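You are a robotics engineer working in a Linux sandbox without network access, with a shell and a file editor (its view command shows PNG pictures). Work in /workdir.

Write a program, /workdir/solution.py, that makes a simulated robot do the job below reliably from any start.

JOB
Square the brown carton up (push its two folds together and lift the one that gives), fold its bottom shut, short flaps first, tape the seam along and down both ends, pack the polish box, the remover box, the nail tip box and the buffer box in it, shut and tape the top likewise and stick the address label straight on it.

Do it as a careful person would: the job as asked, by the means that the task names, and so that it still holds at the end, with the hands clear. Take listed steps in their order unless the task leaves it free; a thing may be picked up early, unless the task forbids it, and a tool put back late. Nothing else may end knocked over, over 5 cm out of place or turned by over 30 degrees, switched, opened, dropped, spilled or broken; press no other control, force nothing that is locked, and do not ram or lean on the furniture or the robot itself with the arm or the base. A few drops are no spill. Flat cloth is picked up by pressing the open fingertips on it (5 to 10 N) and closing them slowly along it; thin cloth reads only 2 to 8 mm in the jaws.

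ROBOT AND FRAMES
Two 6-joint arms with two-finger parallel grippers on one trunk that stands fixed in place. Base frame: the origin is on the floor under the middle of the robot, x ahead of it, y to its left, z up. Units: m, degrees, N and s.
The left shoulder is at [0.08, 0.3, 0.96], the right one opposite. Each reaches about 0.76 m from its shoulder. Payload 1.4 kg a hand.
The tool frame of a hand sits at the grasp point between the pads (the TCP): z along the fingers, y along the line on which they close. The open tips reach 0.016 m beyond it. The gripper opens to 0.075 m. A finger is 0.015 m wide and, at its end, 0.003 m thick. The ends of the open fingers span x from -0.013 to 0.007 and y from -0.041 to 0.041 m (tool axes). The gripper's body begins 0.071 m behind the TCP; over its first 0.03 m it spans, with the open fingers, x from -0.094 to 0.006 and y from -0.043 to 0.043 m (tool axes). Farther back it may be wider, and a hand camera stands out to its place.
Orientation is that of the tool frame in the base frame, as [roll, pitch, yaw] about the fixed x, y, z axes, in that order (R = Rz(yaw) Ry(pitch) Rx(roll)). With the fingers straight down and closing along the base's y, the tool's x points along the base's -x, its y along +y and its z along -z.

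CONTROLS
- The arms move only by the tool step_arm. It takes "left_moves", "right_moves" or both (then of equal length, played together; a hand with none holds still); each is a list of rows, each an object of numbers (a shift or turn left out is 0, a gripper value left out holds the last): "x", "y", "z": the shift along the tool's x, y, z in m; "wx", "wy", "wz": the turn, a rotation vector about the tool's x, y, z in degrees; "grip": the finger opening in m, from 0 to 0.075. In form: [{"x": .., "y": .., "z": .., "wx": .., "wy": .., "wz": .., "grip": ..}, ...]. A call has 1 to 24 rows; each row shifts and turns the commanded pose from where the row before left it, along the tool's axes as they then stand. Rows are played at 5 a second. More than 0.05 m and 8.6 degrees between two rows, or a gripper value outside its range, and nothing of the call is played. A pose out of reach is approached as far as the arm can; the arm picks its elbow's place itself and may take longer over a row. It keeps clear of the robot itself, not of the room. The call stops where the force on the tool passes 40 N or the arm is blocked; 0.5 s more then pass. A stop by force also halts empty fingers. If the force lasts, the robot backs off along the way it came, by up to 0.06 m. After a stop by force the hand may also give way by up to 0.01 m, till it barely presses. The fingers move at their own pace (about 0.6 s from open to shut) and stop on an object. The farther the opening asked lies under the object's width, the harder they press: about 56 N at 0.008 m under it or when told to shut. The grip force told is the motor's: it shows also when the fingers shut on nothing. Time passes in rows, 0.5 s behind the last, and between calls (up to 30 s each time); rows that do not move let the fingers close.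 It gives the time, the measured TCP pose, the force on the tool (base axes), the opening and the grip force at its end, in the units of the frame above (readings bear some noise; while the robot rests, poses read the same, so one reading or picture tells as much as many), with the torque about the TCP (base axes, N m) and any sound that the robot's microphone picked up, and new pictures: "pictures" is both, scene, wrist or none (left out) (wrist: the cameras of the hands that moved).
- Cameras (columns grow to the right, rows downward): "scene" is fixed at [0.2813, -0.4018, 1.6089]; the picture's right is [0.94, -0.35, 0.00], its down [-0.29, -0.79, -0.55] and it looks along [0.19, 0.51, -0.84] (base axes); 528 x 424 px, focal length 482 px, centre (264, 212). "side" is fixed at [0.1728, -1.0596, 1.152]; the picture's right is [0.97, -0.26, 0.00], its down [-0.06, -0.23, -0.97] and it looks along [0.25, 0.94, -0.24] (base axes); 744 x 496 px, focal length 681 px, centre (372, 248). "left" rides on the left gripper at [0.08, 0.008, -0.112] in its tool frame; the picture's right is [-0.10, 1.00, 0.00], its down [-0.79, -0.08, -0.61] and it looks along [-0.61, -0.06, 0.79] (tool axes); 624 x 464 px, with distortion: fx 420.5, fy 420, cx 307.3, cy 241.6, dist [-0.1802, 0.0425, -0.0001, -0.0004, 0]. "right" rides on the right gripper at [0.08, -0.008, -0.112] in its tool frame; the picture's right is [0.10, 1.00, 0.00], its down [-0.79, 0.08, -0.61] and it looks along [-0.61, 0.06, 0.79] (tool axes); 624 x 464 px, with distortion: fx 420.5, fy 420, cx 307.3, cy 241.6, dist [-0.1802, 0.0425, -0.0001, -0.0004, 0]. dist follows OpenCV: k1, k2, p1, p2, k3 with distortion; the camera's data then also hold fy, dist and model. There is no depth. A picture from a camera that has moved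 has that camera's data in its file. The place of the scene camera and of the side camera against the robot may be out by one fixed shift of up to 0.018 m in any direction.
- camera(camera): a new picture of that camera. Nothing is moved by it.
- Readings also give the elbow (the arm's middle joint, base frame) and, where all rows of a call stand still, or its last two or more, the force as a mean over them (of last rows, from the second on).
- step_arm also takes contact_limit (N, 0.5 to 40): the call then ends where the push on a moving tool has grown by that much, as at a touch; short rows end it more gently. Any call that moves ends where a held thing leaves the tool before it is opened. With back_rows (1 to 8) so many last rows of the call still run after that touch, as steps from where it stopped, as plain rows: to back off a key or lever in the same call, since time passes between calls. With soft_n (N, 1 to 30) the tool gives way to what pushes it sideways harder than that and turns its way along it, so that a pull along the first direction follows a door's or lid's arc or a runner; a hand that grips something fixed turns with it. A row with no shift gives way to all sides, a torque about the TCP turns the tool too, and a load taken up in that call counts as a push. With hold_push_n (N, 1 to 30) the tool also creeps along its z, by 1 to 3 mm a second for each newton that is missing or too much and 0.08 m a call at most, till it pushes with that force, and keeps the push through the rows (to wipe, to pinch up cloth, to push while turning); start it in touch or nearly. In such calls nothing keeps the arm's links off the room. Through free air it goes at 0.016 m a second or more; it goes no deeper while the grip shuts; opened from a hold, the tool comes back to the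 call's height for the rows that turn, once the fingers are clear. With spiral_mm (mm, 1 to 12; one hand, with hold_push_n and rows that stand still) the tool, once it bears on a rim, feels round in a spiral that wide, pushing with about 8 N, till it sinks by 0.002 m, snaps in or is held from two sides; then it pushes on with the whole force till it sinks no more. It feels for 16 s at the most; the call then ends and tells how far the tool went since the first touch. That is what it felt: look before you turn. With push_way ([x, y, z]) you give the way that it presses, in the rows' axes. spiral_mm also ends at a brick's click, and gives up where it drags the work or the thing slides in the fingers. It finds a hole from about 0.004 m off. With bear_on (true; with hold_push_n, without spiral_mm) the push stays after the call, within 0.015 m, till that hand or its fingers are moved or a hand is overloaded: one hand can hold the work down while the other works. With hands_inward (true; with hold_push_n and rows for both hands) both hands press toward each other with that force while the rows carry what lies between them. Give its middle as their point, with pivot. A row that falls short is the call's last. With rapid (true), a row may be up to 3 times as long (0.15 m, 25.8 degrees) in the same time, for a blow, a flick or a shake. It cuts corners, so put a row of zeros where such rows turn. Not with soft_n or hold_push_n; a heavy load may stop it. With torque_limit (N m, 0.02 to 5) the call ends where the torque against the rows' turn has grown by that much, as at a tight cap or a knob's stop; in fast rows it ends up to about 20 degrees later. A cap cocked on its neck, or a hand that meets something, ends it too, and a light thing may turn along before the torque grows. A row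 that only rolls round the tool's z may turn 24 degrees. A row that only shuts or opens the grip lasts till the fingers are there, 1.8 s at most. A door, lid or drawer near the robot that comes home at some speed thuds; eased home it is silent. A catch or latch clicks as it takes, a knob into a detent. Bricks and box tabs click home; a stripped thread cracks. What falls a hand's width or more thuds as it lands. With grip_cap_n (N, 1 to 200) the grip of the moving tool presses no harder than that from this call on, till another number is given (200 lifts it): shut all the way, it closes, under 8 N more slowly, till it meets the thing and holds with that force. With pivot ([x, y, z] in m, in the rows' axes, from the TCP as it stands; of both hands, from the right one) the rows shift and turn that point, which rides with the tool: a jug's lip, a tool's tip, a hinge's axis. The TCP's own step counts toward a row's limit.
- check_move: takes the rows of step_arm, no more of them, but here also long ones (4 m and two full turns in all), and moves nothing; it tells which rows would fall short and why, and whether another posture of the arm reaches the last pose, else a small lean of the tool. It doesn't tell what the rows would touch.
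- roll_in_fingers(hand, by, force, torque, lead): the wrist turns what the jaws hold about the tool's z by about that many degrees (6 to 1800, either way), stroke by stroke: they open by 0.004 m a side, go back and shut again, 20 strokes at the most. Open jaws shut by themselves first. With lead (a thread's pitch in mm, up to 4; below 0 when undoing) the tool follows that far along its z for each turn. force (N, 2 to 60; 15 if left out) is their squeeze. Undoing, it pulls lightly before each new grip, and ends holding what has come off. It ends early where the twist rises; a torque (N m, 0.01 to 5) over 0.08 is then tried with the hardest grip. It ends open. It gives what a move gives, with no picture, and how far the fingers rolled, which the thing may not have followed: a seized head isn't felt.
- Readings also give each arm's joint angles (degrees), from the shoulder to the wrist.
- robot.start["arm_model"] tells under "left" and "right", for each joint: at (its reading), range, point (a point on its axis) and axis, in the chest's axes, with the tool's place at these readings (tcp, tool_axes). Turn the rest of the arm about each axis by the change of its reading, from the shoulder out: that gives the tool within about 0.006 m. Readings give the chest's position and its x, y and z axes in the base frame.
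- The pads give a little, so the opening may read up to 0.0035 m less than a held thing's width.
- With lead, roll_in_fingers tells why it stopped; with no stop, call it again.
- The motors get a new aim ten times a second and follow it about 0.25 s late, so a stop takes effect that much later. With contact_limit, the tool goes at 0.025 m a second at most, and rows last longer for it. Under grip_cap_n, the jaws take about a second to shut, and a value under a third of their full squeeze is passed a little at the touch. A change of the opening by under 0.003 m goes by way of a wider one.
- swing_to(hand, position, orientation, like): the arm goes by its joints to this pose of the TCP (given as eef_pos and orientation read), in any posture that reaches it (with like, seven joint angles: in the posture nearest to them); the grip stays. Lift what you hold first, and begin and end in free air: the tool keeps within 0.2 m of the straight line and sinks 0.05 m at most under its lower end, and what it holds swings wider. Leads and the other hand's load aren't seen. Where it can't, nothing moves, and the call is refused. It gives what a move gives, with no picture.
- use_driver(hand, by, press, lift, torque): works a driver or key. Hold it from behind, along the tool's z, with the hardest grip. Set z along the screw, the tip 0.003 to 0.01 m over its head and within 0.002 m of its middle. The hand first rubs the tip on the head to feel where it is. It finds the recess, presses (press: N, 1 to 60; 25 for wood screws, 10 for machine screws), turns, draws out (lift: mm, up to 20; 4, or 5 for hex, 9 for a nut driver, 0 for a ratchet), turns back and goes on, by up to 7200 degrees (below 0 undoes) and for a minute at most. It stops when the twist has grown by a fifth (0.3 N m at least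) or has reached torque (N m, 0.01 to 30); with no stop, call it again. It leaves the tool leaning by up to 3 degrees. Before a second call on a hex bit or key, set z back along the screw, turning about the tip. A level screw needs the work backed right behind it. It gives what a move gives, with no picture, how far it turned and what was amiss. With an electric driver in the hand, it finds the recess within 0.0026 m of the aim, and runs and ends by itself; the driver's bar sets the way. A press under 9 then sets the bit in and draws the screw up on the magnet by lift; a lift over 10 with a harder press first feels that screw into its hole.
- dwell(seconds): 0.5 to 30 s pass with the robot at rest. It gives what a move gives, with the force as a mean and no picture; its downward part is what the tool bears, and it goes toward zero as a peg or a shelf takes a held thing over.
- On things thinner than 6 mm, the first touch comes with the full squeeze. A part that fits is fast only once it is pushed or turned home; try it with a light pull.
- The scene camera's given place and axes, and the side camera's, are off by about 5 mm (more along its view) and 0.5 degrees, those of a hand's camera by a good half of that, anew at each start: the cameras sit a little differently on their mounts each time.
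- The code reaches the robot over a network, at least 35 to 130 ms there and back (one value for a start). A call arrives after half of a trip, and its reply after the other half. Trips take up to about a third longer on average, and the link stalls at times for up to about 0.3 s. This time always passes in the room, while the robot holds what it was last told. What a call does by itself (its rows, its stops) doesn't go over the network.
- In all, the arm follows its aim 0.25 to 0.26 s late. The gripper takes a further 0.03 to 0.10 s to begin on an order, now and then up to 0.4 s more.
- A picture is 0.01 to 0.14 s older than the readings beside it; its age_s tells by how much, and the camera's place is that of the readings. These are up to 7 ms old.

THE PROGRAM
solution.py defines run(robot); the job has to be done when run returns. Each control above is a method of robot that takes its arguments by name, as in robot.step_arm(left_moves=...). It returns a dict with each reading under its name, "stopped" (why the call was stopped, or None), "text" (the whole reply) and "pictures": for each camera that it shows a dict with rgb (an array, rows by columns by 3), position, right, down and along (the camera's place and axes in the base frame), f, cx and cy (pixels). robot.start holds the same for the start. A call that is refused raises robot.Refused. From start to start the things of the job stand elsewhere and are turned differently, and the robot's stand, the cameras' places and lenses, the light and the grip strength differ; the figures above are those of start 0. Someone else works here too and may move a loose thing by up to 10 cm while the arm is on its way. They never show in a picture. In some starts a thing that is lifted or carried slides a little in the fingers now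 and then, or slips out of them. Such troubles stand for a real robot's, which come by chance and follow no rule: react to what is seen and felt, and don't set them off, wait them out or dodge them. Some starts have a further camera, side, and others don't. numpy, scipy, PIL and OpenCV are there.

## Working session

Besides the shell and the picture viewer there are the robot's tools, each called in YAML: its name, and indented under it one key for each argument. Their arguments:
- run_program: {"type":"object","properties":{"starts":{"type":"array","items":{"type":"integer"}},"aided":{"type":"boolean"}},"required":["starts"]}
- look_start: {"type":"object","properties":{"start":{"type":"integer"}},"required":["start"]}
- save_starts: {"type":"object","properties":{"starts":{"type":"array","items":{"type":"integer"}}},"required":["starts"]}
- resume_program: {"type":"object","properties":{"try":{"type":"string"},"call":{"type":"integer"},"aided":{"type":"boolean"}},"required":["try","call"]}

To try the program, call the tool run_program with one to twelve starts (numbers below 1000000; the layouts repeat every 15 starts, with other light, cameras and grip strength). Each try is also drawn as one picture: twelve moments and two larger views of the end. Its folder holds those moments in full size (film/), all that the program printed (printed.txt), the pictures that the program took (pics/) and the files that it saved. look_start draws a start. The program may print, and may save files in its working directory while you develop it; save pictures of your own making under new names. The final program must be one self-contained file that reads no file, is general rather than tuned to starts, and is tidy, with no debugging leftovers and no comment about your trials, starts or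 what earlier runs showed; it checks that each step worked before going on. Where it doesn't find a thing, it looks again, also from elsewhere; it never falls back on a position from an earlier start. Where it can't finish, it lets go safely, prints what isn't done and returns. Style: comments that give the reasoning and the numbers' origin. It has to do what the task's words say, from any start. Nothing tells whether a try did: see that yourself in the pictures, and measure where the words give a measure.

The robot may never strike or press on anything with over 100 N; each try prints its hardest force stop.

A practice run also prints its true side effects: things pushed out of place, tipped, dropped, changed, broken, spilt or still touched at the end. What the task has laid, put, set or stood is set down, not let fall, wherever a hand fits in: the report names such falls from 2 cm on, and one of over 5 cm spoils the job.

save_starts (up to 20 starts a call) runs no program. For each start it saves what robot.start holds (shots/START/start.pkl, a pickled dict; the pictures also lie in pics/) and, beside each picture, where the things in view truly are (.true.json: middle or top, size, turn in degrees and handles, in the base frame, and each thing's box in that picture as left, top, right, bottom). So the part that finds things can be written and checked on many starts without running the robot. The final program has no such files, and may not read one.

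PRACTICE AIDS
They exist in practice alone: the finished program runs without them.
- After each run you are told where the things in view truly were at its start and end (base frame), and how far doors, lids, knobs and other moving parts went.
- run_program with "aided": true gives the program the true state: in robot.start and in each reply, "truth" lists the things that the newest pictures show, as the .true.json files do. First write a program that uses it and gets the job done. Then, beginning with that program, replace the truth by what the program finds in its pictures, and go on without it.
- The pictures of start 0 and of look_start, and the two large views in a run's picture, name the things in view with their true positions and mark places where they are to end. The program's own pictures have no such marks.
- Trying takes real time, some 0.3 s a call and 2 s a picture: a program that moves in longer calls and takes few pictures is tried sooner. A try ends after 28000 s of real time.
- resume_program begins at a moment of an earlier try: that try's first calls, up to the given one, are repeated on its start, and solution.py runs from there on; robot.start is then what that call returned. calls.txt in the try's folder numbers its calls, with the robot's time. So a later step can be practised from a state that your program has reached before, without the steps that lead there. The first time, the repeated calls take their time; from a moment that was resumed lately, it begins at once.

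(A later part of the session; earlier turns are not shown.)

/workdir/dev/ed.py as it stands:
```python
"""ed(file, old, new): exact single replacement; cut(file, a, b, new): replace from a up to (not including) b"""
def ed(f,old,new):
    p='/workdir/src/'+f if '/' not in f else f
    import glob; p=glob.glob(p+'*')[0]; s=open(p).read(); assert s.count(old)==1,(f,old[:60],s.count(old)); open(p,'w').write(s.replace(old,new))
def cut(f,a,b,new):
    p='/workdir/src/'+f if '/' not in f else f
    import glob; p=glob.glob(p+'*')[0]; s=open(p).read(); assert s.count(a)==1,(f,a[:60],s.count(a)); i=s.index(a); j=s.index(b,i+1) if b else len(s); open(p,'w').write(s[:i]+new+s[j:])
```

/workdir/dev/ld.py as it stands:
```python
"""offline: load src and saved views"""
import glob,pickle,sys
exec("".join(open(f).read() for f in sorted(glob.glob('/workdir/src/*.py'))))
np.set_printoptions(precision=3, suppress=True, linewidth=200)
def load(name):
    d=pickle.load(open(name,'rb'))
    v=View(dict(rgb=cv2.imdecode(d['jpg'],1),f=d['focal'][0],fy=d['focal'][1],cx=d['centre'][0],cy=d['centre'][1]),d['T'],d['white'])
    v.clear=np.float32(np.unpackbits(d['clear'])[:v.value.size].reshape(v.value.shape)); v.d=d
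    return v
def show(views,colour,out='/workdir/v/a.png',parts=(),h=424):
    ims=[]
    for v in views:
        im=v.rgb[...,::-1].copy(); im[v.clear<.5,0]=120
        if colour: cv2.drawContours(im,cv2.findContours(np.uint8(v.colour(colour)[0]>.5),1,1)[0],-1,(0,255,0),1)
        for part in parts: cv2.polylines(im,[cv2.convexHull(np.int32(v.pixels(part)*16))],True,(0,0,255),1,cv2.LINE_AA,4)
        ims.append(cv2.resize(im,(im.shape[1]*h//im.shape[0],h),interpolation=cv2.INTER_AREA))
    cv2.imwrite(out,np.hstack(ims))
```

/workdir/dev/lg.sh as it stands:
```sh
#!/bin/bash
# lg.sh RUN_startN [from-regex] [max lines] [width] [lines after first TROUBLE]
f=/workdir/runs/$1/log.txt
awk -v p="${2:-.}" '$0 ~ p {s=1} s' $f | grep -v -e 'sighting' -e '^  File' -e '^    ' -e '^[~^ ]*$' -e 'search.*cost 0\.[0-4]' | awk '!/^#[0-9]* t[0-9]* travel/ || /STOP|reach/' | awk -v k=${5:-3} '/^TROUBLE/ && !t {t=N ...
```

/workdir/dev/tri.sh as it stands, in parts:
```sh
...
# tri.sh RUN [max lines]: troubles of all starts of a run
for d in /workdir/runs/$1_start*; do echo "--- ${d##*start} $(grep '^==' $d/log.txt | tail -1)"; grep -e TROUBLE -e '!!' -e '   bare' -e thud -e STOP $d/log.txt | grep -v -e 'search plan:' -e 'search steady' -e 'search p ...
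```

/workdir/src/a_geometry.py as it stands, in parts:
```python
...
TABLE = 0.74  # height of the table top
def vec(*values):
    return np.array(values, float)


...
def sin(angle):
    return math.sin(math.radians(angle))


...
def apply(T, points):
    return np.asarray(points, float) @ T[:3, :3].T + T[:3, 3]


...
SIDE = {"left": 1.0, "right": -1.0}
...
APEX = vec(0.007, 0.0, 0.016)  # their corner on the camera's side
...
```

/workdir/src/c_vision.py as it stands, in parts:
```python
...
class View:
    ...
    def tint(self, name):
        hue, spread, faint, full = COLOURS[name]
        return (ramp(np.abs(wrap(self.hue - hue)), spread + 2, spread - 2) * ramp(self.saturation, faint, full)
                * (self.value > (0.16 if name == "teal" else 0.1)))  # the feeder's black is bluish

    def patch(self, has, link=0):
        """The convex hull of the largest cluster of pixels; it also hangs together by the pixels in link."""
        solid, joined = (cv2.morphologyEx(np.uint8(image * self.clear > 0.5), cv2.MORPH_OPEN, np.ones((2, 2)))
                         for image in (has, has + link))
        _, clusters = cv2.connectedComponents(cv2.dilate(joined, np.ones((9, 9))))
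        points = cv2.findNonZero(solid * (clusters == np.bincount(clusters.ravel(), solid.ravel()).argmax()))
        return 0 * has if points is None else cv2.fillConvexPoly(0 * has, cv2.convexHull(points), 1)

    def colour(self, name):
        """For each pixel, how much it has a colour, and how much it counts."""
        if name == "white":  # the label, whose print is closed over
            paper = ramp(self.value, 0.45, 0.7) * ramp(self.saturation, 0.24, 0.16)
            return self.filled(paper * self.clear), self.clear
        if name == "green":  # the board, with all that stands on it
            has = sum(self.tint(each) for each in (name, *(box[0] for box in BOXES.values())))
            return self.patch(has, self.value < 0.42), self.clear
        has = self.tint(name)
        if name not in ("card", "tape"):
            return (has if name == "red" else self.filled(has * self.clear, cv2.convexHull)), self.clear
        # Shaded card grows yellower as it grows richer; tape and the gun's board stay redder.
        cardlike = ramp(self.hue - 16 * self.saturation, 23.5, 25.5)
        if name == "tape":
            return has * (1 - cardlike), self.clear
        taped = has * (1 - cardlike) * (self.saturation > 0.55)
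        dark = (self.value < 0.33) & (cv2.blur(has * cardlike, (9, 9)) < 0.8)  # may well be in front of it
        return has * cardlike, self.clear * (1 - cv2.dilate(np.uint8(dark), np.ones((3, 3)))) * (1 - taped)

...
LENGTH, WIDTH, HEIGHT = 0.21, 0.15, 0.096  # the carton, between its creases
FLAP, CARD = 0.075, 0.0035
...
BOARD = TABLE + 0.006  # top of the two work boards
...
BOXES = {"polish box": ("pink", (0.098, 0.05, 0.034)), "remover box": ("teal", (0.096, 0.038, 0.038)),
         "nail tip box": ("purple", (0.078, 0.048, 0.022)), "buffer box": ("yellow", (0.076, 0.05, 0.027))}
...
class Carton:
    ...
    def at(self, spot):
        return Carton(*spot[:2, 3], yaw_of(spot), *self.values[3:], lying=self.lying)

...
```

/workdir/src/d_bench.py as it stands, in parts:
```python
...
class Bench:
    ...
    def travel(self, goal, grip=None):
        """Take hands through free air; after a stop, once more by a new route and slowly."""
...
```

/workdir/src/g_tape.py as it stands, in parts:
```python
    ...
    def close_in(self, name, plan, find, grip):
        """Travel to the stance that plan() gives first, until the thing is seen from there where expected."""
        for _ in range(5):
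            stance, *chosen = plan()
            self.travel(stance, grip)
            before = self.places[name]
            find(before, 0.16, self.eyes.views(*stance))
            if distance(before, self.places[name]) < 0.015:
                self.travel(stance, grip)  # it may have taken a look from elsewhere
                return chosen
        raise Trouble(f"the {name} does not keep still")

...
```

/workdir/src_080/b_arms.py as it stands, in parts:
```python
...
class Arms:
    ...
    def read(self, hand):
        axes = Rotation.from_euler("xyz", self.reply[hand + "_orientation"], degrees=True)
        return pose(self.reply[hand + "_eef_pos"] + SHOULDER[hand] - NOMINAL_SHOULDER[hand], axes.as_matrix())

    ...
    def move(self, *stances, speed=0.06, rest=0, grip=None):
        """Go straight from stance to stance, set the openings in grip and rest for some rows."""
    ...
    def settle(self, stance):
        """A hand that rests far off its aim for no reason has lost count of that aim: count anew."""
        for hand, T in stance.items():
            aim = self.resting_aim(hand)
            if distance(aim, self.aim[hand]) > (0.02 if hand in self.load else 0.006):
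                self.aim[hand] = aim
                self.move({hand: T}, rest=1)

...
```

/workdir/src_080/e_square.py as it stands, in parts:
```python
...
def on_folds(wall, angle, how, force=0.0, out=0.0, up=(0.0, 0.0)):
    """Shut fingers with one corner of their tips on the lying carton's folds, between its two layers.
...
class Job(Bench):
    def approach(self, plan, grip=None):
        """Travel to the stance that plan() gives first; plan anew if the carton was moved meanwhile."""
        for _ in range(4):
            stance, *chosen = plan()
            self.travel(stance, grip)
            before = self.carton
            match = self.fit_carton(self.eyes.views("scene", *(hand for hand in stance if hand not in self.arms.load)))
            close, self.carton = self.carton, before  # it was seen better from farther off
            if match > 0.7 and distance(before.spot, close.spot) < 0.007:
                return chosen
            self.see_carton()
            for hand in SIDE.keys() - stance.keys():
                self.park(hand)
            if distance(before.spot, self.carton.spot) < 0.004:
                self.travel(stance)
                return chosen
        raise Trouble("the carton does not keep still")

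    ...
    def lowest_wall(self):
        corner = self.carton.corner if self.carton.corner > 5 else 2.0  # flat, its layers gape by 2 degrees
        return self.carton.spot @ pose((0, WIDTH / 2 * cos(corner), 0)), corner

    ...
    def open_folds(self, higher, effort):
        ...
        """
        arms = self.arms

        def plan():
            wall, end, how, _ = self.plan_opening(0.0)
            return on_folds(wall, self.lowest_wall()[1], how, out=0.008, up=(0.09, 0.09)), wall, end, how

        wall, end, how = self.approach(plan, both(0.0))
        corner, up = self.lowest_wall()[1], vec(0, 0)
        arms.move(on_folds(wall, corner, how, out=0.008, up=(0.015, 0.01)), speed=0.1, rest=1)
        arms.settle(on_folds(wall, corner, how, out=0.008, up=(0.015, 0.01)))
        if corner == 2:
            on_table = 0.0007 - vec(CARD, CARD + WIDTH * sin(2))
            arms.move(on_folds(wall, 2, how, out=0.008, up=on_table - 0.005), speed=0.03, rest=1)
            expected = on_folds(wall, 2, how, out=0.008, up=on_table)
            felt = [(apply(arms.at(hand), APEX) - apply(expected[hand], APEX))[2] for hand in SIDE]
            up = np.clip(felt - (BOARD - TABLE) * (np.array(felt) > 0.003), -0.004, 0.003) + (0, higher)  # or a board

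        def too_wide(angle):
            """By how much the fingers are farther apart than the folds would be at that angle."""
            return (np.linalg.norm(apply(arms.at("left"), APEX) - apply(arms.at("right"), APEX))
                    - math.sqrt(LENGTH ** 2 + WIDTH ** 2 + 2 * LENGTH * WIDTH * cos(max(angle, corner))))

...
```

```bash
cd /workdir; cat > /tmp/e3.py <<'E'
exec(open('/workdir/dev/ed.py').read())
ed('c_','''self.patch(has, self.value < 0.42), self.clear''','''self.patch(has, (self.value < 0.42) * cv2.dilate(has * self.clear, np.ones((71, 71)))), self.clear''')
ed('c_','''# the board, with all that stands on it''','''# the board with all that stands on it; the dark feeder may cut it in two''')
ed('e_','''                self.travel(stance)
                return chosen''','''                self.travel(stance, grip)
                return chosen''')
E
python3 /tmp/e3.py; python3 dev/x22.py 080 | cut -c1-70 | paste - -; for r in 080_start37 076_start22 ; do dev/lg.sh $r '^== survey' 700 170 945 | awk '/^== stand_b/{exit} 1' | grep -e 'open_folds' -e TROUBLE -e STOP -e offs -e calib | sed -E 's/\| C\[[^]]*\]//; s/stopped in row//' | tail -n +2 | awk -v r=$r 'r=="076_start22" || NR>16' | head -36; done
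```

```text
080_start30 g0.99 g0.99 g0.79 g0.80 g0.96 g0.96 w0.95 [-3.  0. 90.]	080_start31 g0.44 g0.87 g1.00 g1.00 g1.00 g1.00 w0.91 [-5.  0. 90.]
080_start32 g0.33 g1.00 g0.97 g0.97 g0.88 g0.88 w0.94 [-5.  1. 90.]	080_start33 g1.00 g1.00 g1.00 g1.00 g1.00 g1.00 w0.96 [-2.  1. 90.]
080_start35 g0.81 g0.80 g0.90 g0.90 g0.91 g0.91 w0.78 [-2.  0. 90.]	080_start36 g0.36 g0.85 g0.95 g0.95 g0.93 g0.93 w0.83 [-3. -1. 90.]
080_start37 g0.35 g0.36 g1.00 g1.00 g0.97 g0.97 w0.93 [-3.  1. 89.]	080_start39 g0.32 g0.60 g0.85 g0.85 g0.81 g0.81 w0.93 [-1.  2. 90.]
080_start41 g0.88 g0.89 g0.38 g0.45 g0.25 g0.25 STOP	080_start42 g1.00 g1.00 g0.89 g0.88 g0.94 g0.94 w0.80 [-4. -0. 90.]
080_start43 g0.96 g0.96 g0.88 g0.88 g0.89 g0.89 w0.78 [-4.  0. 90.]	080_start44 g0.60 g1.00 g0.72 g0.84 g0.92 g0.92 w0.81 [-2.  0. 90.]
TROUBLE travel:843  3 (right hand): the force on the tool passed its limit at 40 N (the readings are from
#119 open_folds:1397 L[.469 -.018 .758] R[.576 -.389 .763] e[2 -2 4]  y15 p0 w2 
#120 open_folds:1401 L[.468 -.018 .74 ] e[-1 1 4] F[-2 2 5] R[.577 -.389 .74 ] e[2 -2 4] 
#121 open_folds:1417 L[.481 -.041 .75 ] e[-4 9 -5] R[.561 -.359 .753]  y15 p-1 r1 w2 
TROUBLE open_folds:1420 a finger slid over its fold
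#139 open_folds:1397 L[.489 -.028 .76 ] w75 R[.593 -.387 .776] e[3 9 16] F[0 5 13] w74  y15 p1 w2 
#140 open_folds:1401 L[.488 -.027 .748] e[-2 0 12] F[-3 4 17] w75 R[.595 -.379 .763] e[5 17 26] F[0 7 24] w73  y15 p1 r1 w2 
#141 open_folds:1417 L[.505 -.058 .759] w75 R[.578 -.367 .764] e[4 -1 5] w74  y15 p0 w2 
TROUBLE open_folds:1420 a finger slid over its fold
#152 open_folds:1397 L[.488 -.027 .759] R[.587 -.399 .765] e[1 -2 6] 
#153 open_folds:1401 L[.489 -.027 .741] e[-1 0 5] F[1 1 8] R[.588 -.399 .741] e[2 -2 4] 
#154 open_folds:1417 L[.492 -.04 .745] e[-11 19 -11] F[0 5 1] R[.584 -.389 .749] e[12 -22 3] F[2 -5 0]  y14 p0 w2 
#155 open_folds:1419 L[.511 -.047 .755] e[-21 92 -71] F[-4 29 1] R[.561 -.38 .76 ] e[39 -91 -21] F[3 -29 2]  y8 p0 r2 w8 
#156 open_folds:1421 L[.502 -.036 .746] e[-7 33 -18] F[1 8 1] R[.564 -.357 .834] e[9 -30 1] F[2 -9 4]  y11 p-0 w36 
#157 open_folds:1424 L[.492 -.03 .748] e[-5 15 -10] R[.555 -.3 .878] e[4 -12 4] F[3 -4 3]  y13 p-0 r1 w65 
#158 open_folds:1426 L[.49 -.052 .75 ] e[-7 15 -8] F[-2 5 -1] R[.558 -.32 .879] e[6 -10 4]  y14 p-0 r2 w66 
#159 open_folds:1428 L[.492 -.046 .749] e[-1 12 -6] F[2 5 -1] R[.456 -.272 .89 ] e[1 -13 4] F[-2 -7 10]  y-7 p0 r1 w85 
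#160 open_folds:1429 L[.492 -.038 .749] e[0 22 -8] F[3 10 -1] R[.457 -.259 .89 ] e[0 -18 6] F[-2 -8 17]  y-7 p-0 r1 w90 
#161 open_folds:1437 L[.495 -.023 .79 ] e[-1 8 -4] R[.46 -.236 .889] e[4 0 10] F[-2 -2 13]  y-6 p-0 r11 w111 
#163 open_folds:1440 R[.469 -.16 .843] F[0 -3 8]  y-6 p-0 w135 
#164 open_folds:1441 R[.461 -.265 .943]  y-6 p0 w85 
#57 open_folds:1389 L[.48 -.002 .741] e[0 1 4] F[-3 2 7] R[.63 -.357 .739] F[2 -2 4]  y23 p-0 w2 
#58 open_folds:1405 L[.487 -.013 .744] e[-12 22 -14] F[-2 5 1] R[.623 -.348 .744] e[13 -21 -1] F[4 -6 1]  y22 p0 r1 w2 
#59 open_folds:1407 L[.498 -.018 .752] e[-35 82 -69] F[-7 24 1] R[.609 -.343 .754] e[51 -75 -14] F[5 -23 1]  y19 p1 r2 w7 
#60 open_folds:1409 L[.489 -.009 .744] e[-10 25 -16] F[-1 5 1] R[.606 -.32 .831] e[14 -21 1] F[4 -6 2]  y21 p-0 r1 w36 
#61 open_folds:1412 L[.481 -.003 .748] e[-7 14 -9] R[.586 -.266 .877] e[7 -11 2] F[4 -2 5]  y23 p-0 r2 w64 
#62 open_folds:1414 L[.479 -.045 .75 ] e[-9 14 -8] F[-3 4 -1] R[.586 -.304 .878] e[7 -8 3]  y24 p0 r3 w66 
#63 open_folds:1416 L[.522 -.05 .749] e[0 13 -6] F[1 5 0] R[.482 -.283 .89 ] e[2 -13 5] F[-2 -5 13]  y-6 p-0 r2 w83 
#64 open_folds:1417 L[.52 -.043 .745] e[-1 23 -11] F[3 9 -2] R[.484 -.268 .89 ] e[5 -18 9] F[-6 -9 19]  y-6 p-0 r1 w87 
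#65 open_folds:1425 L[.523 -.031 .787] e[-2 9 -8] F[-4 5 -2] R[.486 -.243 .89 ] e[11 2 14] F[-2 -2 15]  y-5 p0 r12 w110 
#67 open_folds:1428 R[.493 -.168 .848] e[3 -1 12] F[-6 -5 25]  y-5 p-0 w135 
#68 open_folds:1429 R[.488 -.272 .942]  y-5 p-0 w87 
```

```bash
cd /workdir; cat > /tmp/e3.py <<'E'
exec(open('/workdir/dev/ed.py').read())
cut('c_','''            has = sum(self.tint(each) for each in (name,''','''        has = self.tint(name)
''','''            has = self.clear * sum(self.tint(each) for each in (name, *(box[0] for box in BOXES.values())))
            near = cv2.dilate(np.uint8(has > 0.5), np.ones((1 + int(math.sqrt(has.sum())),) * 2))
            return self.patch(has, near * (self.value < 0.42)), self.clear
''')
cut('e_','''        corner, up = self.lowest_wall()[1], vec(0, 0)''','''        def too_wide(angle):''','''        corner, up, above = self.lowest_wall()[1], vec(0, 0), vec(0.015, 0.01)

        def too_high(heights, deeper=0.0):
            """Bring the fingers to heights beside the folds, aiming deeper; by how much they stay above those."""
            arms.move(on_folds(wall, corner, how, out=0.008, up=heights - deeper), speed=0.03, rest=1)
            wanted = on_folds(wall, corner, how, out=0.008, up=heights)
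            return vec(*[(apply(arms.at(hand), APEX) - apply(wanted[hand], APEX))[2] for hand in SIDE])

        arms.move(on_folds(wall, corner, how, out=0.008, up=above), speed=0.1, rest=1)
        arms.settle(on_folds(wall, corner, how, out=0.008, up=above))
        if corner == 2:
            felt = too_high(0.0007 - vec(CARD, CARD + WIDTH * sin(2)), 0.0045 + np.clip(too_high(above), 0, 0.006))
            up = np.clip(felt - (BOARD - TABLE) * (felt > 0.003), -0.004, 0.003) + (0, higher)  # it may be a board
            up -= np.clip(too_high(up), 0, 0.005)

''')
E
python3 /tmp/e3.py; python3 dev/x22.py 080 | cut -c1-70 | paste - -;  dev/lg.sh 080_start37 '^== survey' 700 220 945 | grep -B9 -A2 'TROUBLE travel' | cut -c1-220; grep -n "^#11[3-6] " runs/080_start37/log.txt | cut -c1-420
```

```text
080_start30 g0.99 g0.99 g0.79 g0.80 g0.96 g0.96 w0.95 [-3.  0. 90.]	080_start31 g0.44 g0.87 g1.00 g1.00 g1.00 g1.00 w0.91 [-5.  0. 90.]
080_start32 g0.33 g1.00 g0.97 g0.97 g0.88 g0.88 w0.94 [-5.  1. 90.]	080_start33 g1.00 g1.00 g1.00 g1.00 g1.00 g1.00 w0.96 [-2.  1. 90.]
080_start35 g0.81 g0.80 g0.90 g0.90 g0.91 g0.91 w0.78 [-2.  0. 90.]	080_start36 g0.36 g0.85 g0.95 g0.95 g0.93 g0.93 w0.83 [-3. -1. 90.]
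080_start37 g0.35 g0.36 g1.00 g1.00 g0.97 g0.97 w0.93 [-3.  1. 89.]	080_start39 g0.32 g0.60 g0.85 g0.85 g0.81 g0.81 w0.93 [-1.  2. 90.]
080_start41 g0.88 g0.89 g0.85 g0.85 g0.73 g0.73 w0.95 [-4.  4. 88.]	080_start42 g1.00 g1.00 g0.89 g0.88 g0.94 g0.94 w0.80 [-4. -0. 90.]
080_start43 g0.96 g0.96 g0.88 g0.88 g0.89 g0.89 w0.78 [-4.  0. 90.]	080_start44 g0.60 g1.00 g0.72 g0.84 g0.92 g0.92 w0.81 [-2.  0. 90.]
#96 open_folds:1419 L[.46 -.036 .747] e[-54 107 -87] R[.588 -.393 .738] e[75 -105 -36] | C[.544 -.208 .746] y17 p0 w2 STOP stopped in row 12 (left hand): the arm was blocked (hand on something outside); the comman 
TROUBLE open_folds:1419 stopped in row 12 (left hand): the arm was blocked (hand on something outside); the commanded pose i
#97 square_up:1323 L[.471 -.045 .801] e[10 -12 4] R[.579 -.387 .792] e[-9 10 0] F[-5 2 0] | C[.54 -.197 .746] y15 p0 w2 
#98 follow:848 L[.442 -.071 .866] e[8 -7 8] R[.537 -.385 .872] e[-4 6 3] 
#99 follow:849 L[.402 -.07 .929] e[5 -3 5] w75 R[.491 -.387 .935] e[-4 1 3] w75 
 fit45 fit_carton:946 card m0.99 .543 -.198 16.0 1.9 true C[ .54 -.197 .746] y15 p0 w2
#104 follow:848 L[.43 -.048 .882] w75 R[.551 -.394 .895] e[24 -5 2] F[-5 2 -2] w75 
#105 follow:849 L[.471 -.021 .835] R[.606 -.389 .855] e[23 -1 1] F[-5 2 -3] | C[.54 -.196 .746] y15 p1 w2 
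#106 travel:843 R[.61 -.391 .845] e[26 -2 -10] STOP stopped in row 3 (right hand): the force on the tool passed its limit at 40 N (the reading 
TROUBLE travel:843 stopped in row 3 (right hand): the force on the tool passed its limit at 40 N (the readings are from
#107 square_up:1323 L[.471 -.016 .883] R[.586 -.388 .893] e[-4 2 3] | C[.54 -.197 .747] y15 p0 r1 w2 
#108 follow:848 L[.438 -.036 .897] R[.538 -.383 .92 ] e[-5 2 5] | C[.54 -.197 .747] y15 p-0 w2 
163:#114 t206 follow:848<travel:838 L[.432 -.043 .878] e[-1 0 0] F[3 -3 0] w75 R[.531 -.386 .898] e[3 -1 3] F[-3 2 0] w75 
164:#115 t208 follow:849<travel:838 L[.47 -.019 .833] e[0 1 -1] F[1 0 0] w0 R[.567 -.387 .84 ] e[1 -2 3] F[-4 1 -1] w0 | C[.54 -.197 .747] y15 p0 r1 w2 bB-0 lB0 rB1 lT-0 
```

```bash
cd /workdir; dev/all.sh; python3 -c "
import ast,sys
src=open('solution.py').read(); ast.parse(src); print(len(src.splitlines()))
exec(src)"; grep -n "def expect" -A8 src/*.py; cat src/f_close.py
```

```text
2441
src/f_close.py:76:    def expect(self, stance, within, otherwise):
src/f_close.py-77-        if any(distance(T, self.arms.at(hand)) > within for hand, T in stance.items()):
src/f_close.py-78-            raise Trouble(otherwise)
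src/f_close.py-79-
src/f_close.py-80-    def fold_long_flaps(self):
src/f_close.py-81-        """The left hand leans the far flap over the short ones, the right hand the near one; then each is laid flat.
src/f_close.py-82-
src/f_close.py-83-        They are pinched to be bent, as a push would shove the light carton. The left hand ends astride the seam.
src/f_close.py-84-        """

    # ----- shutting the flaps

    def pinch(self, *hands):
        """Shut the fingers on card, which reads 2 to 4 mm in them."""
        self.arms.shut(*hands)
        if not all(0.0012 < self.arms.opening(hand) < 0.008 for hand in hands):
            raise Trouble("a flap is not between the fingers")

    def carry_by_short_flaps(self, spot):
        """Pinch both short flaps, which holds the carton square, and set it at a spot."""
        goal = self.carton.at(spot).with_flaps(self.carton.upper[NEAR], 0, self.carton.upper[FAR], 0)

        def plan():
            dips = self.choose(lambda first, last: [by_short_flaps(self.carton, first), by_short_flaps(self.carton, first, 0.06),
                                                    by_short_flaps(goal, last)], (58, 35, 75), (58, 42, 70), opening=0.05)
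            return by_short_flaps(self.carton, dips[0], 0.06), *dips

        first, dip = self.approach(plan, both(0.05))
        self.arms.move(by_short_flaps(self.carton, first))
        self.pinch(*SIDE)
        self.arms.move(by_short_flaps(self.carton, first, 0.006), by_short_flaps(goal, dip, 0.006), by_short_flaps(goal, dip), rest=2)
        self.carton = goal
        return dip

    def shutting_spot(self):
        """Where the wrists can best turn to the long flaps and the gun still reaches the left wall."""
        blocks, (x, y, yaw) = self.blocks(), self.work_spot()

        def cost(x, y, yaw, *dips):
            carton = self.carton.at(level(x, y, yaw))
            groups = [[by_long_flap(carton, hand, angle, dip, back) for angle, back in ((0, 0), (0, 0.04), (74, 0))]
                      for hand, dip in zip(SIDE, dips)]
            if min(carton.lower) < 60:  # it is turned over from there
                groups.append([clamping(carton.with_flaps(*[90] * 4), carton.spot, 0, (-50, 38, 38, 0), out=0.02)])
            total = sum(self.strain(stances, blocks) for stances in groups + [[by_short_flaps(carton, 55)]])
            self.bear_gun(gun_hold(3 - HANG))
            total += self.strain([rolling(carton, self.hold, *end, off=0.008, aside=stray)
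                                  for end in zip(STRETCHES[0], (12, 20)) for stray in (-0.005, 0.005)], blocks)
            del self.arms.load["right"]
            return total + self.crowding(carton)

        return level(*search(cost, (x, x - 0.07, x + 0.05), (min(y, -0.05), min(y, -0.05) - 0.12, y + 0.04),
                             (yaw - 7, yaw - 22, yaw + 8), (18, -5, 30), (8, -12, 30))[:3])

    def fold_short_flaps(self):
        """Both hands fold them in; then the right one spans their gap and holds both."""
        arms, dip = self.arms, 58

        def folding(hand, angle, radius, opening, lean, dip, force=0.0):
            """The hand's outer finger bears on the flap at a radius from its crease."""
            s = SIDE[hand]
            flap, corner = self.carton.flap(LEFT if s > 0 else RIGHT, angle), APEX + s * opening / 2 * Y
            T = tip_pose(apply(flap, (CARD, 0.008 * s, radius)), self.carton.rim[:3, :3] @ leaning(s * lean, dip), corner)
            return {hand: pushing(hand, T, -force * flap[:3, 0], corner)}

        def both_at(angles, force=0.0):
            return {hand: folding(hand, a, 0.05, 0.04, np.clip(a / 2, 0, 25), dip, force)[hand] for hand, a in zip(SIDE, angles)}

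        start = self.carton.upper[[LEFT, RIGHT]] - 12
        if start.max() < 15:
            dip, start = self.carry_by_short_flaps(self.shutting_spot()), vec(0, 0)
            arms.move(both_at(start), grip=both(0.04), rest=2)
        else:  # they were folded before
            self.lift_to(self.shutting_spot())
            self.travel({hand: shifted(T, 0.05 * UP) for hand, T in both_at(start).items()}, both(0.04))
            arms.move(both_at(start))
        # A crease of this length takes about 0.2 N m.
        arms.move(*[both_at(angles, 4) for angles in np.linspace(start, (97, 97), 11)], speed=0.05, rest=2)
        self.carton = self.carton.with_flaps(self.carton.upper[NEAR], 95, self.carton.upper[FAR], 95)
        self.expect(both_at((97, 97)), 0.018, "a short flap did not fold")
        arms.move(folding("left", 100, 0.034, 0.0, 35, dip, 3), grip={"left": 0.0}, rest=1)
        arms.move(folding("right", 97, 0.066, 0.075, 20, 54), grip={"right": 0.075}, rest=1)
        arms.move(folding("right", 97, 0.0675, 0.075, 0, 54), rest=2)

    def expect(self, stance, within, otherwise):
        if any(distance(T, self.arms.at(hand)) > within for hand, T in stance.items()):
            raise Trouble(otherwise)

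    def fold_long_flaps(self):
        """The left hand leans the far flap over the short ones, the right hand the near one; then each is laid flat.

        They are pinched to be bent, as a push would shove the light carton. The left hand ends astride the seam.
        """
        arms, sides, openings = self.arms, LONG_FLAP, {"left": 0.052, "right": 0.0}

        def pinching(*how):
            return by_long_flap(self.carton, *how)

        def pressing(hand, angle, heading, dip, force=0.0, off=0.0):
            """The left hand is open and presses with its far finger, so that the other comes onto the near flap."""
            flap = self.carton.flap(sides[hand], angle)
            T = tip_pose(apply(flap, (CARD + 0.001 + off, 0.055, 0.056)),
                         self.carton.rim[:3, :3] @ hand_axes(heading, dip), APEX + openings[hand] / 2 * Y)
            return {hand: pushing(hand, T, -force * flap[:3, 0], APEX)}

        def note(hand, angle):
            self.carton = self.carton.with_flaps(*np.where(np.arange(4) == sides[hand], angle, self.carton.upper))

        def bend(hand, angle):
            start = self.carton.upper[sides[hand]]
            arms.move(*[pinching(hand, a, dips[hand]) for a in np.linspace(start, angle, 6)], rest=2)
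            note(hand, angle)

        def take_hold(hand):
            start, others = self.carton.upper[sides[hand]], {each: arms.at(each) for each in SIDE}
            dips[hand], = self.choose(lambda dip: [others | pinching(hand, a, dip) for a in (start, 50)]
                                      + [pinching(hand, 74, dip), pinching(hand, start, dip, 0.04)], (10, -12, 30), opening=0.04)
            self.travel(pinching(hand, start, dips[hand], 0.04), {hand: 0.045})
            arms.move(*[pinching(hand, start, dips[hand], back) for back in (0.03, 0.02, 0.01, 0)])
            self.pinch(hand)

        def lay_flat(hand):
            bend(hand, 74)
            arms.move(pinching(hand, 74, dips[hand]), rest=12)  # the crease takes a few seconds to set
            bend(hand, 42)  # where it then rests by itself
            arms.move(grip={hand: 0.025}, rest=2)
            arms.move(pinching(hand, 42, dips[hand], 0.05), speed=0.1)
            heading, others = -90 * SIDE[hand], {each: arms.at(each) for each in SIDE}
            how = self.choose(lambda *how: [others | pressing(hand, a, *how) for a in (42, 90)],
                              (heading, heading - 20, heading + 15), (45, 30, 65))
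            self.travel(pressing(hand, 42, *how, off=0.025), {hand: openings[hand]})
            arms.move(*[pressing(hand, a, *how, min(a / 6 - 6, 6.5)) for a in range(42, 91, 8)], pressing(hand, 90, *how, 16), speed=0.05, rest=2)
            note(hand, 90)
            self.expect(pressing(hand, 90, *how), 0.025, "a long flap did not fold")
            if apply(inv(self.carton.rim) @ arms.at(hand), APEX)[2] > 0.014:
                raise Trouble("a long flap does not lie flat")

        dips = {}
        take_hold("left")
        bend("left", 52)
        take_hold("right")
        bend("left", 72)  # only now are the short flaps so low that the near one can't wedge on their edges
        bend("right", 52)
        bend("left", 54)  # these fingers reach beyond their flap, into the near one's way
        lay_flat("right")
        lay_flat("left")
        arms.move({"right": shifted(arms.at("right"), 0.05 * UP)})

    def shut_flaps(self):
        for _ in range(4):
            try:
                self.fold_short_flaps()
                return self.fold_long_flaps()
            except Trouble:
                self.back_off()
            self.see_flaps()
        raise Trouble("the flaps do not fold shut")

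    def see_flaps(self):
        """Flaps that were let go spring back to about 0.6 of their bend."""
        self.carton = self.carton.with_flaps(*(0.6 * self.carton.upper))
        self.see_carton(flaps=30)
```

run_program:
  starts: [46,47,48,49,50,52,53,55,56,57,58,59]
  aided: true

```text
start 46: the program ran to its end; ended at 72 s after 41 calls; force stops 0; side effects: none; picture: runs/081_start46/film.png
truly, at the start (base frame, m): brown carton middle [0.499, -0.104, 0.742], turned -88.0 degrees; polish box middle [0.562, 0.319, 0.763], turned 178.0 degrees; brown carton inside top [0.457, -0.106, 0.818], turned -88.0 degrees; remover box middle [0.559, 0.236, 0.765], turned 178.0 degrees; nail tip box middle [0.439, 0.323, 0.757], turned 178.0 degrees; buffer box middle [0.436, 0.24, 0.759], turned 178.0 degrees; address label middle [0.481, 0.129, 0.821], turned 178.0 degrees; brown carton left bottom flap middle [0.416, -0.077, 0.748], turned to 0.0 degrees (shut 90.0, open 0.0); brown carton front bottom flap middle [0.413, -0.107, 0.742], turned to 0.0 degrees (shut 90.0, open 0.0); brown carton back bottom flap middle [0.418, -0.257, 0.751], turned to 0.0 degrees (shut 90.0, open 0.0); brown carton left wall middle [0.498, -0.074, 0.748], turned to 2.0 degrees (shut 90.0, open 0.0); label feeder middle [0.48, 0.091, 0.783], turned 178.0 degrees; brown carton right bottom flap middle [0.423, -0.287, 0.744], turned to -0.0 degrees (shut 90.0, open 0.0); brown carton back wall middle [0.504, -0.254, 0.751], turned to 178.0 degrees (shut 90.0, open 0.0); green work board middle [0.503, 0.196, 0.743], turned 178.0 degrees; brown carton right wall middle [0.506, -0.284, 0.744], turned to 2.0 degrees (shut 90.0, open 0.0)
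truly, at the end (base frame, m): brown carton middle [0.499, -0.104, 0.742], turned -88.0 degrees; polish box middle [0.562, 0.319, 0.763], turned 178.0 degrees; brown carton inside top [0.457, -0.106, 0.818], turned -88.0 degrees; remover box middle [0.559, 0.236, 0.765], turned 178.0 degrees; nail tip box middle [0.439, 0.323, 0.757], turned 178.0 degrees; buffer box middle [0.436, 0.24, 0.759], turned 178.0 degrees; address label middle [0.481, 0.129, 0.821], turned 178.0 degrees; label feeder middle [0.48, 0.091, 0.783], turned 178.0 degrees; green work board middle [0.503, 0.196, 0.743], turned 178.0 degrees; brown carton left bottom flap middle [0.416, -0.077, 0.748], turned to 0.0 degrees (shut 90.0, open 0.0); brown carton left wall middle [0.498, -0.074, 0.748], turned to 2.0 degrees (shut 90.0, open 0.0); brown carton front bottom flap middle [0.413, -0.107, 0.742], turned to 0.0 degrees (shut 90.0, open 0.0); brown carton left top flap middle [0.58, -0.071, 0.748], turned to 0.0 degrees (shut 90.0, open 0.0); brown carton back bottom flap middle [0.418, -0.257, 0.751], turned to 0.0 degrees (shut 90.0, open 0.0); brown carton right bottom flap middle [0.423, -0.287, 0.744], turned to -0.0 degrees (shut 90.0, open 0.0); brown carton front top flap middle [0.585, -0.101, 0.742], turned to 0.0 degrees (shut 90.0, open 0.0)
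truly, parts that move: brown carton left bottom flap turns from 90 (shut) to 0 (open) degrees: 0 at the start, 0 to 0 on the way, 0 at the end; brown carton front bottom flap turns from 90 (shut) to 0 (open) degrees: 0 at the start, 0 to 0 on the way, 0 at the end; brown carton back bottom flap turns from 90 (shut) to 0 (open) degrees: 0 at the start, 0 to 0 on the way, 0 at the end; brown carton left wall turns from 90 (shut) to 0 (open) degrees: 2 at the start, 2 to 2 on the way, 2 at the end; brown carton right bottom flap turns from 90 (shut) to 0 (open) degrees: -0 at the start, -0 to -0 on the way, -0 at the end; brown carton back wall turns from 90 (shut) to 0 (open) degrees: 178 at the start, 178 to 178 on the way, 178 at the end; brown carton right wall turns from 90 (shut) to 0 (open) degrees: 2 at the start, 2 to 2 on the way, 2 at the end; brown carton right top flap turns from 90 (shut) to 0 (open) degrees: -0 at the start, -0 to -0 on the way, -0 at the end
FAILED survey TypeError("Bench.find_gun() missing 1 required positional argument: 'views'")
C[ 0.502 -0.18   0.747] y2 p-0 r0 w2 bB0 fB0 lB0 rB-0 fT0 lT0

start 47: the program ran to its end; ended at 70 s after 43 calls; force stops 0; side effects: none; picture: runs/081_start47/film.png
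truly, at the start (base frame, m): brown carton middle [0.525, -0.09, 0.742], turned -90.0 degrees; polish box middle [0.627, 0.389, 0.763], turned -178.0 degrees; brown carton inside top [0.482, -0.09, 0.818], turned -90.0 degrees; remover box middle [0.63, 0.306, 0.765], turned -178.0 degrees; nail tip box middle [0.504, 0.384, 0.757], turned -178.0 degrees; buffer box middle [0.507, 0.301, 0.759], turned -178.0 degrees; address label middle [0.56, 0.193, 0.821], turned -178.0 degrees; brown carton left bottom flap middle [0.442, -0.06, 0.748], turned to 0.0 degrees (shut 90.0, open 0.0); brown carton front bottom flap middle [0.438, -0.09, 0.742], turned to 0.0 degrees (shut 90.0, open 0.0); brown carton back bottom flap middle [0.438, -0.24, 0.751], turned to 0.0 degrees (shut 90.0, open 0.0); brown carton left wall middle [0.525, -0.06, 0.748], turned to 2.0 degrees (shut 90.0, open 0.0); brown carton right bottom flap middle [0.442, -0.27, 0.744], turned to -0.0 degrees (shut 90.0, open 0.0); brown carton back wall middle [0.525, -0.24, 0.751], turned to 178.0 degrees (shut 90.0, open 0.0); brown carton right wall middle [0.525, -0.27, 0.744], turned to 2.0 degrees (shut 90.0, open 0.0); label feeder middle [0.561, 0.155, 0.783], turned -178.0 degrees; brown carton left top flap middle [0.607, -0.06, 0.748], turned to 0.0 degrees (shut 90.0, open 0.0)
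truly, at the end (base frame, m): brown carton middle [0.525, -0.09, 0.742], turned -90.0 degrees; polish box middle [0.627, 0.389, 0.763], turned -178.0 degrees; brown carton inside top [0.482, -0.09, 0.818], turned -90.0 degrees; remover box middle [0.63, 0.306, 0.765], turned -178.0 degrees; nail tip box middle [0.504, 0.384, 0.757], turned -178.0 degrees; buffer box middle [0.507, 0.301, 0.759], turned -178.0 degrees; address label middle [0.56, 0.193, 0.821], turned -178.0 degrees; label feeder middle [0.561, 0.155, 0.783], turned -178.0 degrees; green work board middle [0.577, 0.262, 0.743], turned -178.0 degrees; brown carton left bottom flap middle [0.442, -0.06, 0.748], turned to 0.0 degrees (shut 90.0, open 0.0); brown carton left wall middle [0.525, -0.06, 0.748], turned to 2.0 degrees (shut 90.0, open 0.0); brown carton front bottom flap middle [0.438, -0.09, 0.742], turned to 0.0 degrees (shut 90.0, open 0.0); brown carton right bottom flap middle [0.442, -0.27, 0.744], turned to -0.0 degrees (shut 90.0, open 0.0); brown carton back bottom flap middle [0.438, -0.24, 0.751], turned to 0.0 degrees (shut 90.0, open 0.0); brown carton left top flap middle [0.607, -0.06, 0.748], turned to 0.0 degrees (shut 90.0, open 0.0); red tape gun middle [0.533, -0.455, 0.775], turned 0.0 degrees
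truly, parts that move: brown carton left bottom flap turns from 90 (shut) to 0 (open) degrees: 0 at the start, 0 to 0 on the way, 0 at the end; brown carton front bottom flap turns from 90 (shut) to 0 (open) degrees: 0 at the start, 0 to 0 on the way, 0 at the end; brown carton back bottom flap turns from 90 (shut) to 0 (open) degrees: 0 at the start, 0 to 0 on the way, 0 at the end; brown carton left wall turns from 90 (shut) to 0 (open) degrees: 2 at the start, 2 to 2 on the way, 2 at the end; brown carton right bottom flap turns from 90 (shut) to 0 (open) degrees: -0 at the start, -0 to -0 on the way, -0 at the end; brown carton back wall turns from 90 (shut) to 0 (open) degrees: 178 at the start, 178 to 178 on the way, 178 at the end; brown carton right wall turns from 90 (shut) to 0 (open) degrees: 2 at the start, 2 to 2 on the way, 2 at the end; brown carton left top flap turns from 90 (shut) to 0 (open) degrees: 0 at the start, 0 to 0 on the way, 0 at the end
FAILED survey TypeError("Bench.find_gun() missing 1 required positional argument: 'views'")
C[ 0.524 -0.166  0.746] y-0 p-0 r0 w2 bB0 fB0 lB0 rB-0 lT0

start 48: the program ran to its end; ended at 77 s after 43 calls; force stops 0; side effects: none; picture: runs/081_start48/film.png
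truly, at the start (base frame, m): brown carton middle [0.328, -0.053, 0.742], turned -78.0 degrees; polish box middle [0.563, 0.154, 0.763], turned 85.0 degrees; brown carton inside top [0.287, -0.062, 0.818], turned -78.0 degrees; remover box middle [0.48, 0.161, 0.765], turned 85.0 degrees; nail tip box middle [0.573, 0.277, 0.757], turned 85.0 degrees; buffer box middle [0.49, 0.283, 0.759], turned 85.0 degrees; address label middle [0.377, 0.245, 0.821], turned 85.0 degrees; label feeder middle [0.339, 0.248, 0.783], turned 85.0 degrees; brown carton left bottom flap middle [0.241, -0.041, 0.748], turned to 0.0 degrees (shut 90.0, open 0.0); brown carton left wall middle [0.322, -0.023, 0.748], turned to 2.0 degrees (shut 90.0, open 0.0); brown carton front bottom flap middle [0.244, -0.071, 0.742], turned to 0.0 degrees (shut 90.0, open 0.0); brown carton left top flap middle [0.402, -0.006, 0.748], turned to 0.0 degrees (shut 90.0, open 0.0); green work board middle [0.443, 0.219, 0.743], turned 85.0 degrees; brown carton front top flap middle [0.413, -0.035, 0.742], turned to 0.0 degrees (shut 90.0, open 0.0); brown carton back bottom flap middle [0.276, -0.218, 0.751], turned to 0.0 degrees (shut 90.0, open 0.0); brown carton back wall middle [0.36, -0.199, 0.751], turned to 178.0 degrees (shut 90.0, open 0.0)
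truly, at the end (base frame, m): brown carton middle [0.328, -0.053, 0.742], turned -78.0 degrees; polish box middle [0.563, 0.154, 0.763], turned 85.0 degrees; brown carton inside top [0.287, -0.062, 0.818], turned -78.0 degrees; remover box middle [0.48, 0.161, 0.765], turned 85.0 degrees; nail tip box middle [0.573, 0.277, 0.757], turned 85.0 degrees; buffer box middle [0.49, 0.283, 0.759], turned 85.0 degrees; address label middle [0.377, 0.245, 0.821], turned 85.0 degrees; label feeder middle [0.339, 0.248, 0.783], turned 85.0 degrees; green work board middle [0.443, 0.219, 0.743], turned 85.0 degrees; brown carton left top flap middle [0.402, -0.006, 0.748], turned to 0.0 degrees (shut 90.0, open 0.0); brown carton left wall middle [0.322, -0.023, 0.748], turned to 2.0 degrees (shut 90.0, open 0.0); brown carton front top flap middle [0.413, -0.035, 0.742], turned to 0.0 degrees (shut 90.0, open 0.0); brown carton left bottom flap middle [0.241, -0.041, 0.748], turned to 0.0 degrees (shut 90.0, open 0.0); brown carton front bottom flap middle [0.244, -0.071, 0.742], turned to 0.0 degrees (shut 90.0, open 0.0); red tape gun middle [0.32, -0.446, 0.775], turned 2.0 degrees; brown work board middle [0.337, -0.45, 0.743], turned -88.0 degrees
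truly, parts that move: brown carton left bottom flap turns from 90 (shut) to 0 (open) degrees: 0 at the start, 0 to 0 on the way, 0 at the end; brown carton left wall turns from 90 (shut) to 0 (open) degrees: 2 at the start, 2 to 2 on the way, 2 at the end; brown carton front bottom flap turns from 90 (shut) to 0 (open) degrees: 0 at the start, 0 to 0 on the way, 0 at the end; brown carton left top flap turns from 90 (shut) to 0 (open) degrees: 0 at the start, 0 to 0 on the way, 0 at the end; brown carton front top flap turns from 90 (shut) to 0 (open) degrees: 0 at the start, 0 to 0 on the way, 0 at the end; brown carton back bottom flap turns from 90 (shut) to 0 (open) degrees: 0 at the start, 0 to 0 on the way, 0 at the end; brown carton back wall turns from 90 (shut) to 0 (open) degrees: 178 at the start, 178 to 178 on the way, 178 at the end; brown carton right bottom flap turns from 90 (shut) to 0 (open) degrees: -0 at the start, -0 to -0 on the way, -0 at the end
FAILED survey TypeError("Bench.find_gun() missing 1 required positional argument: 'views'")
C[ 0.344 -0.127  0.736] y12 p0 r6 w2 fB0 lB0 fT0 lT0

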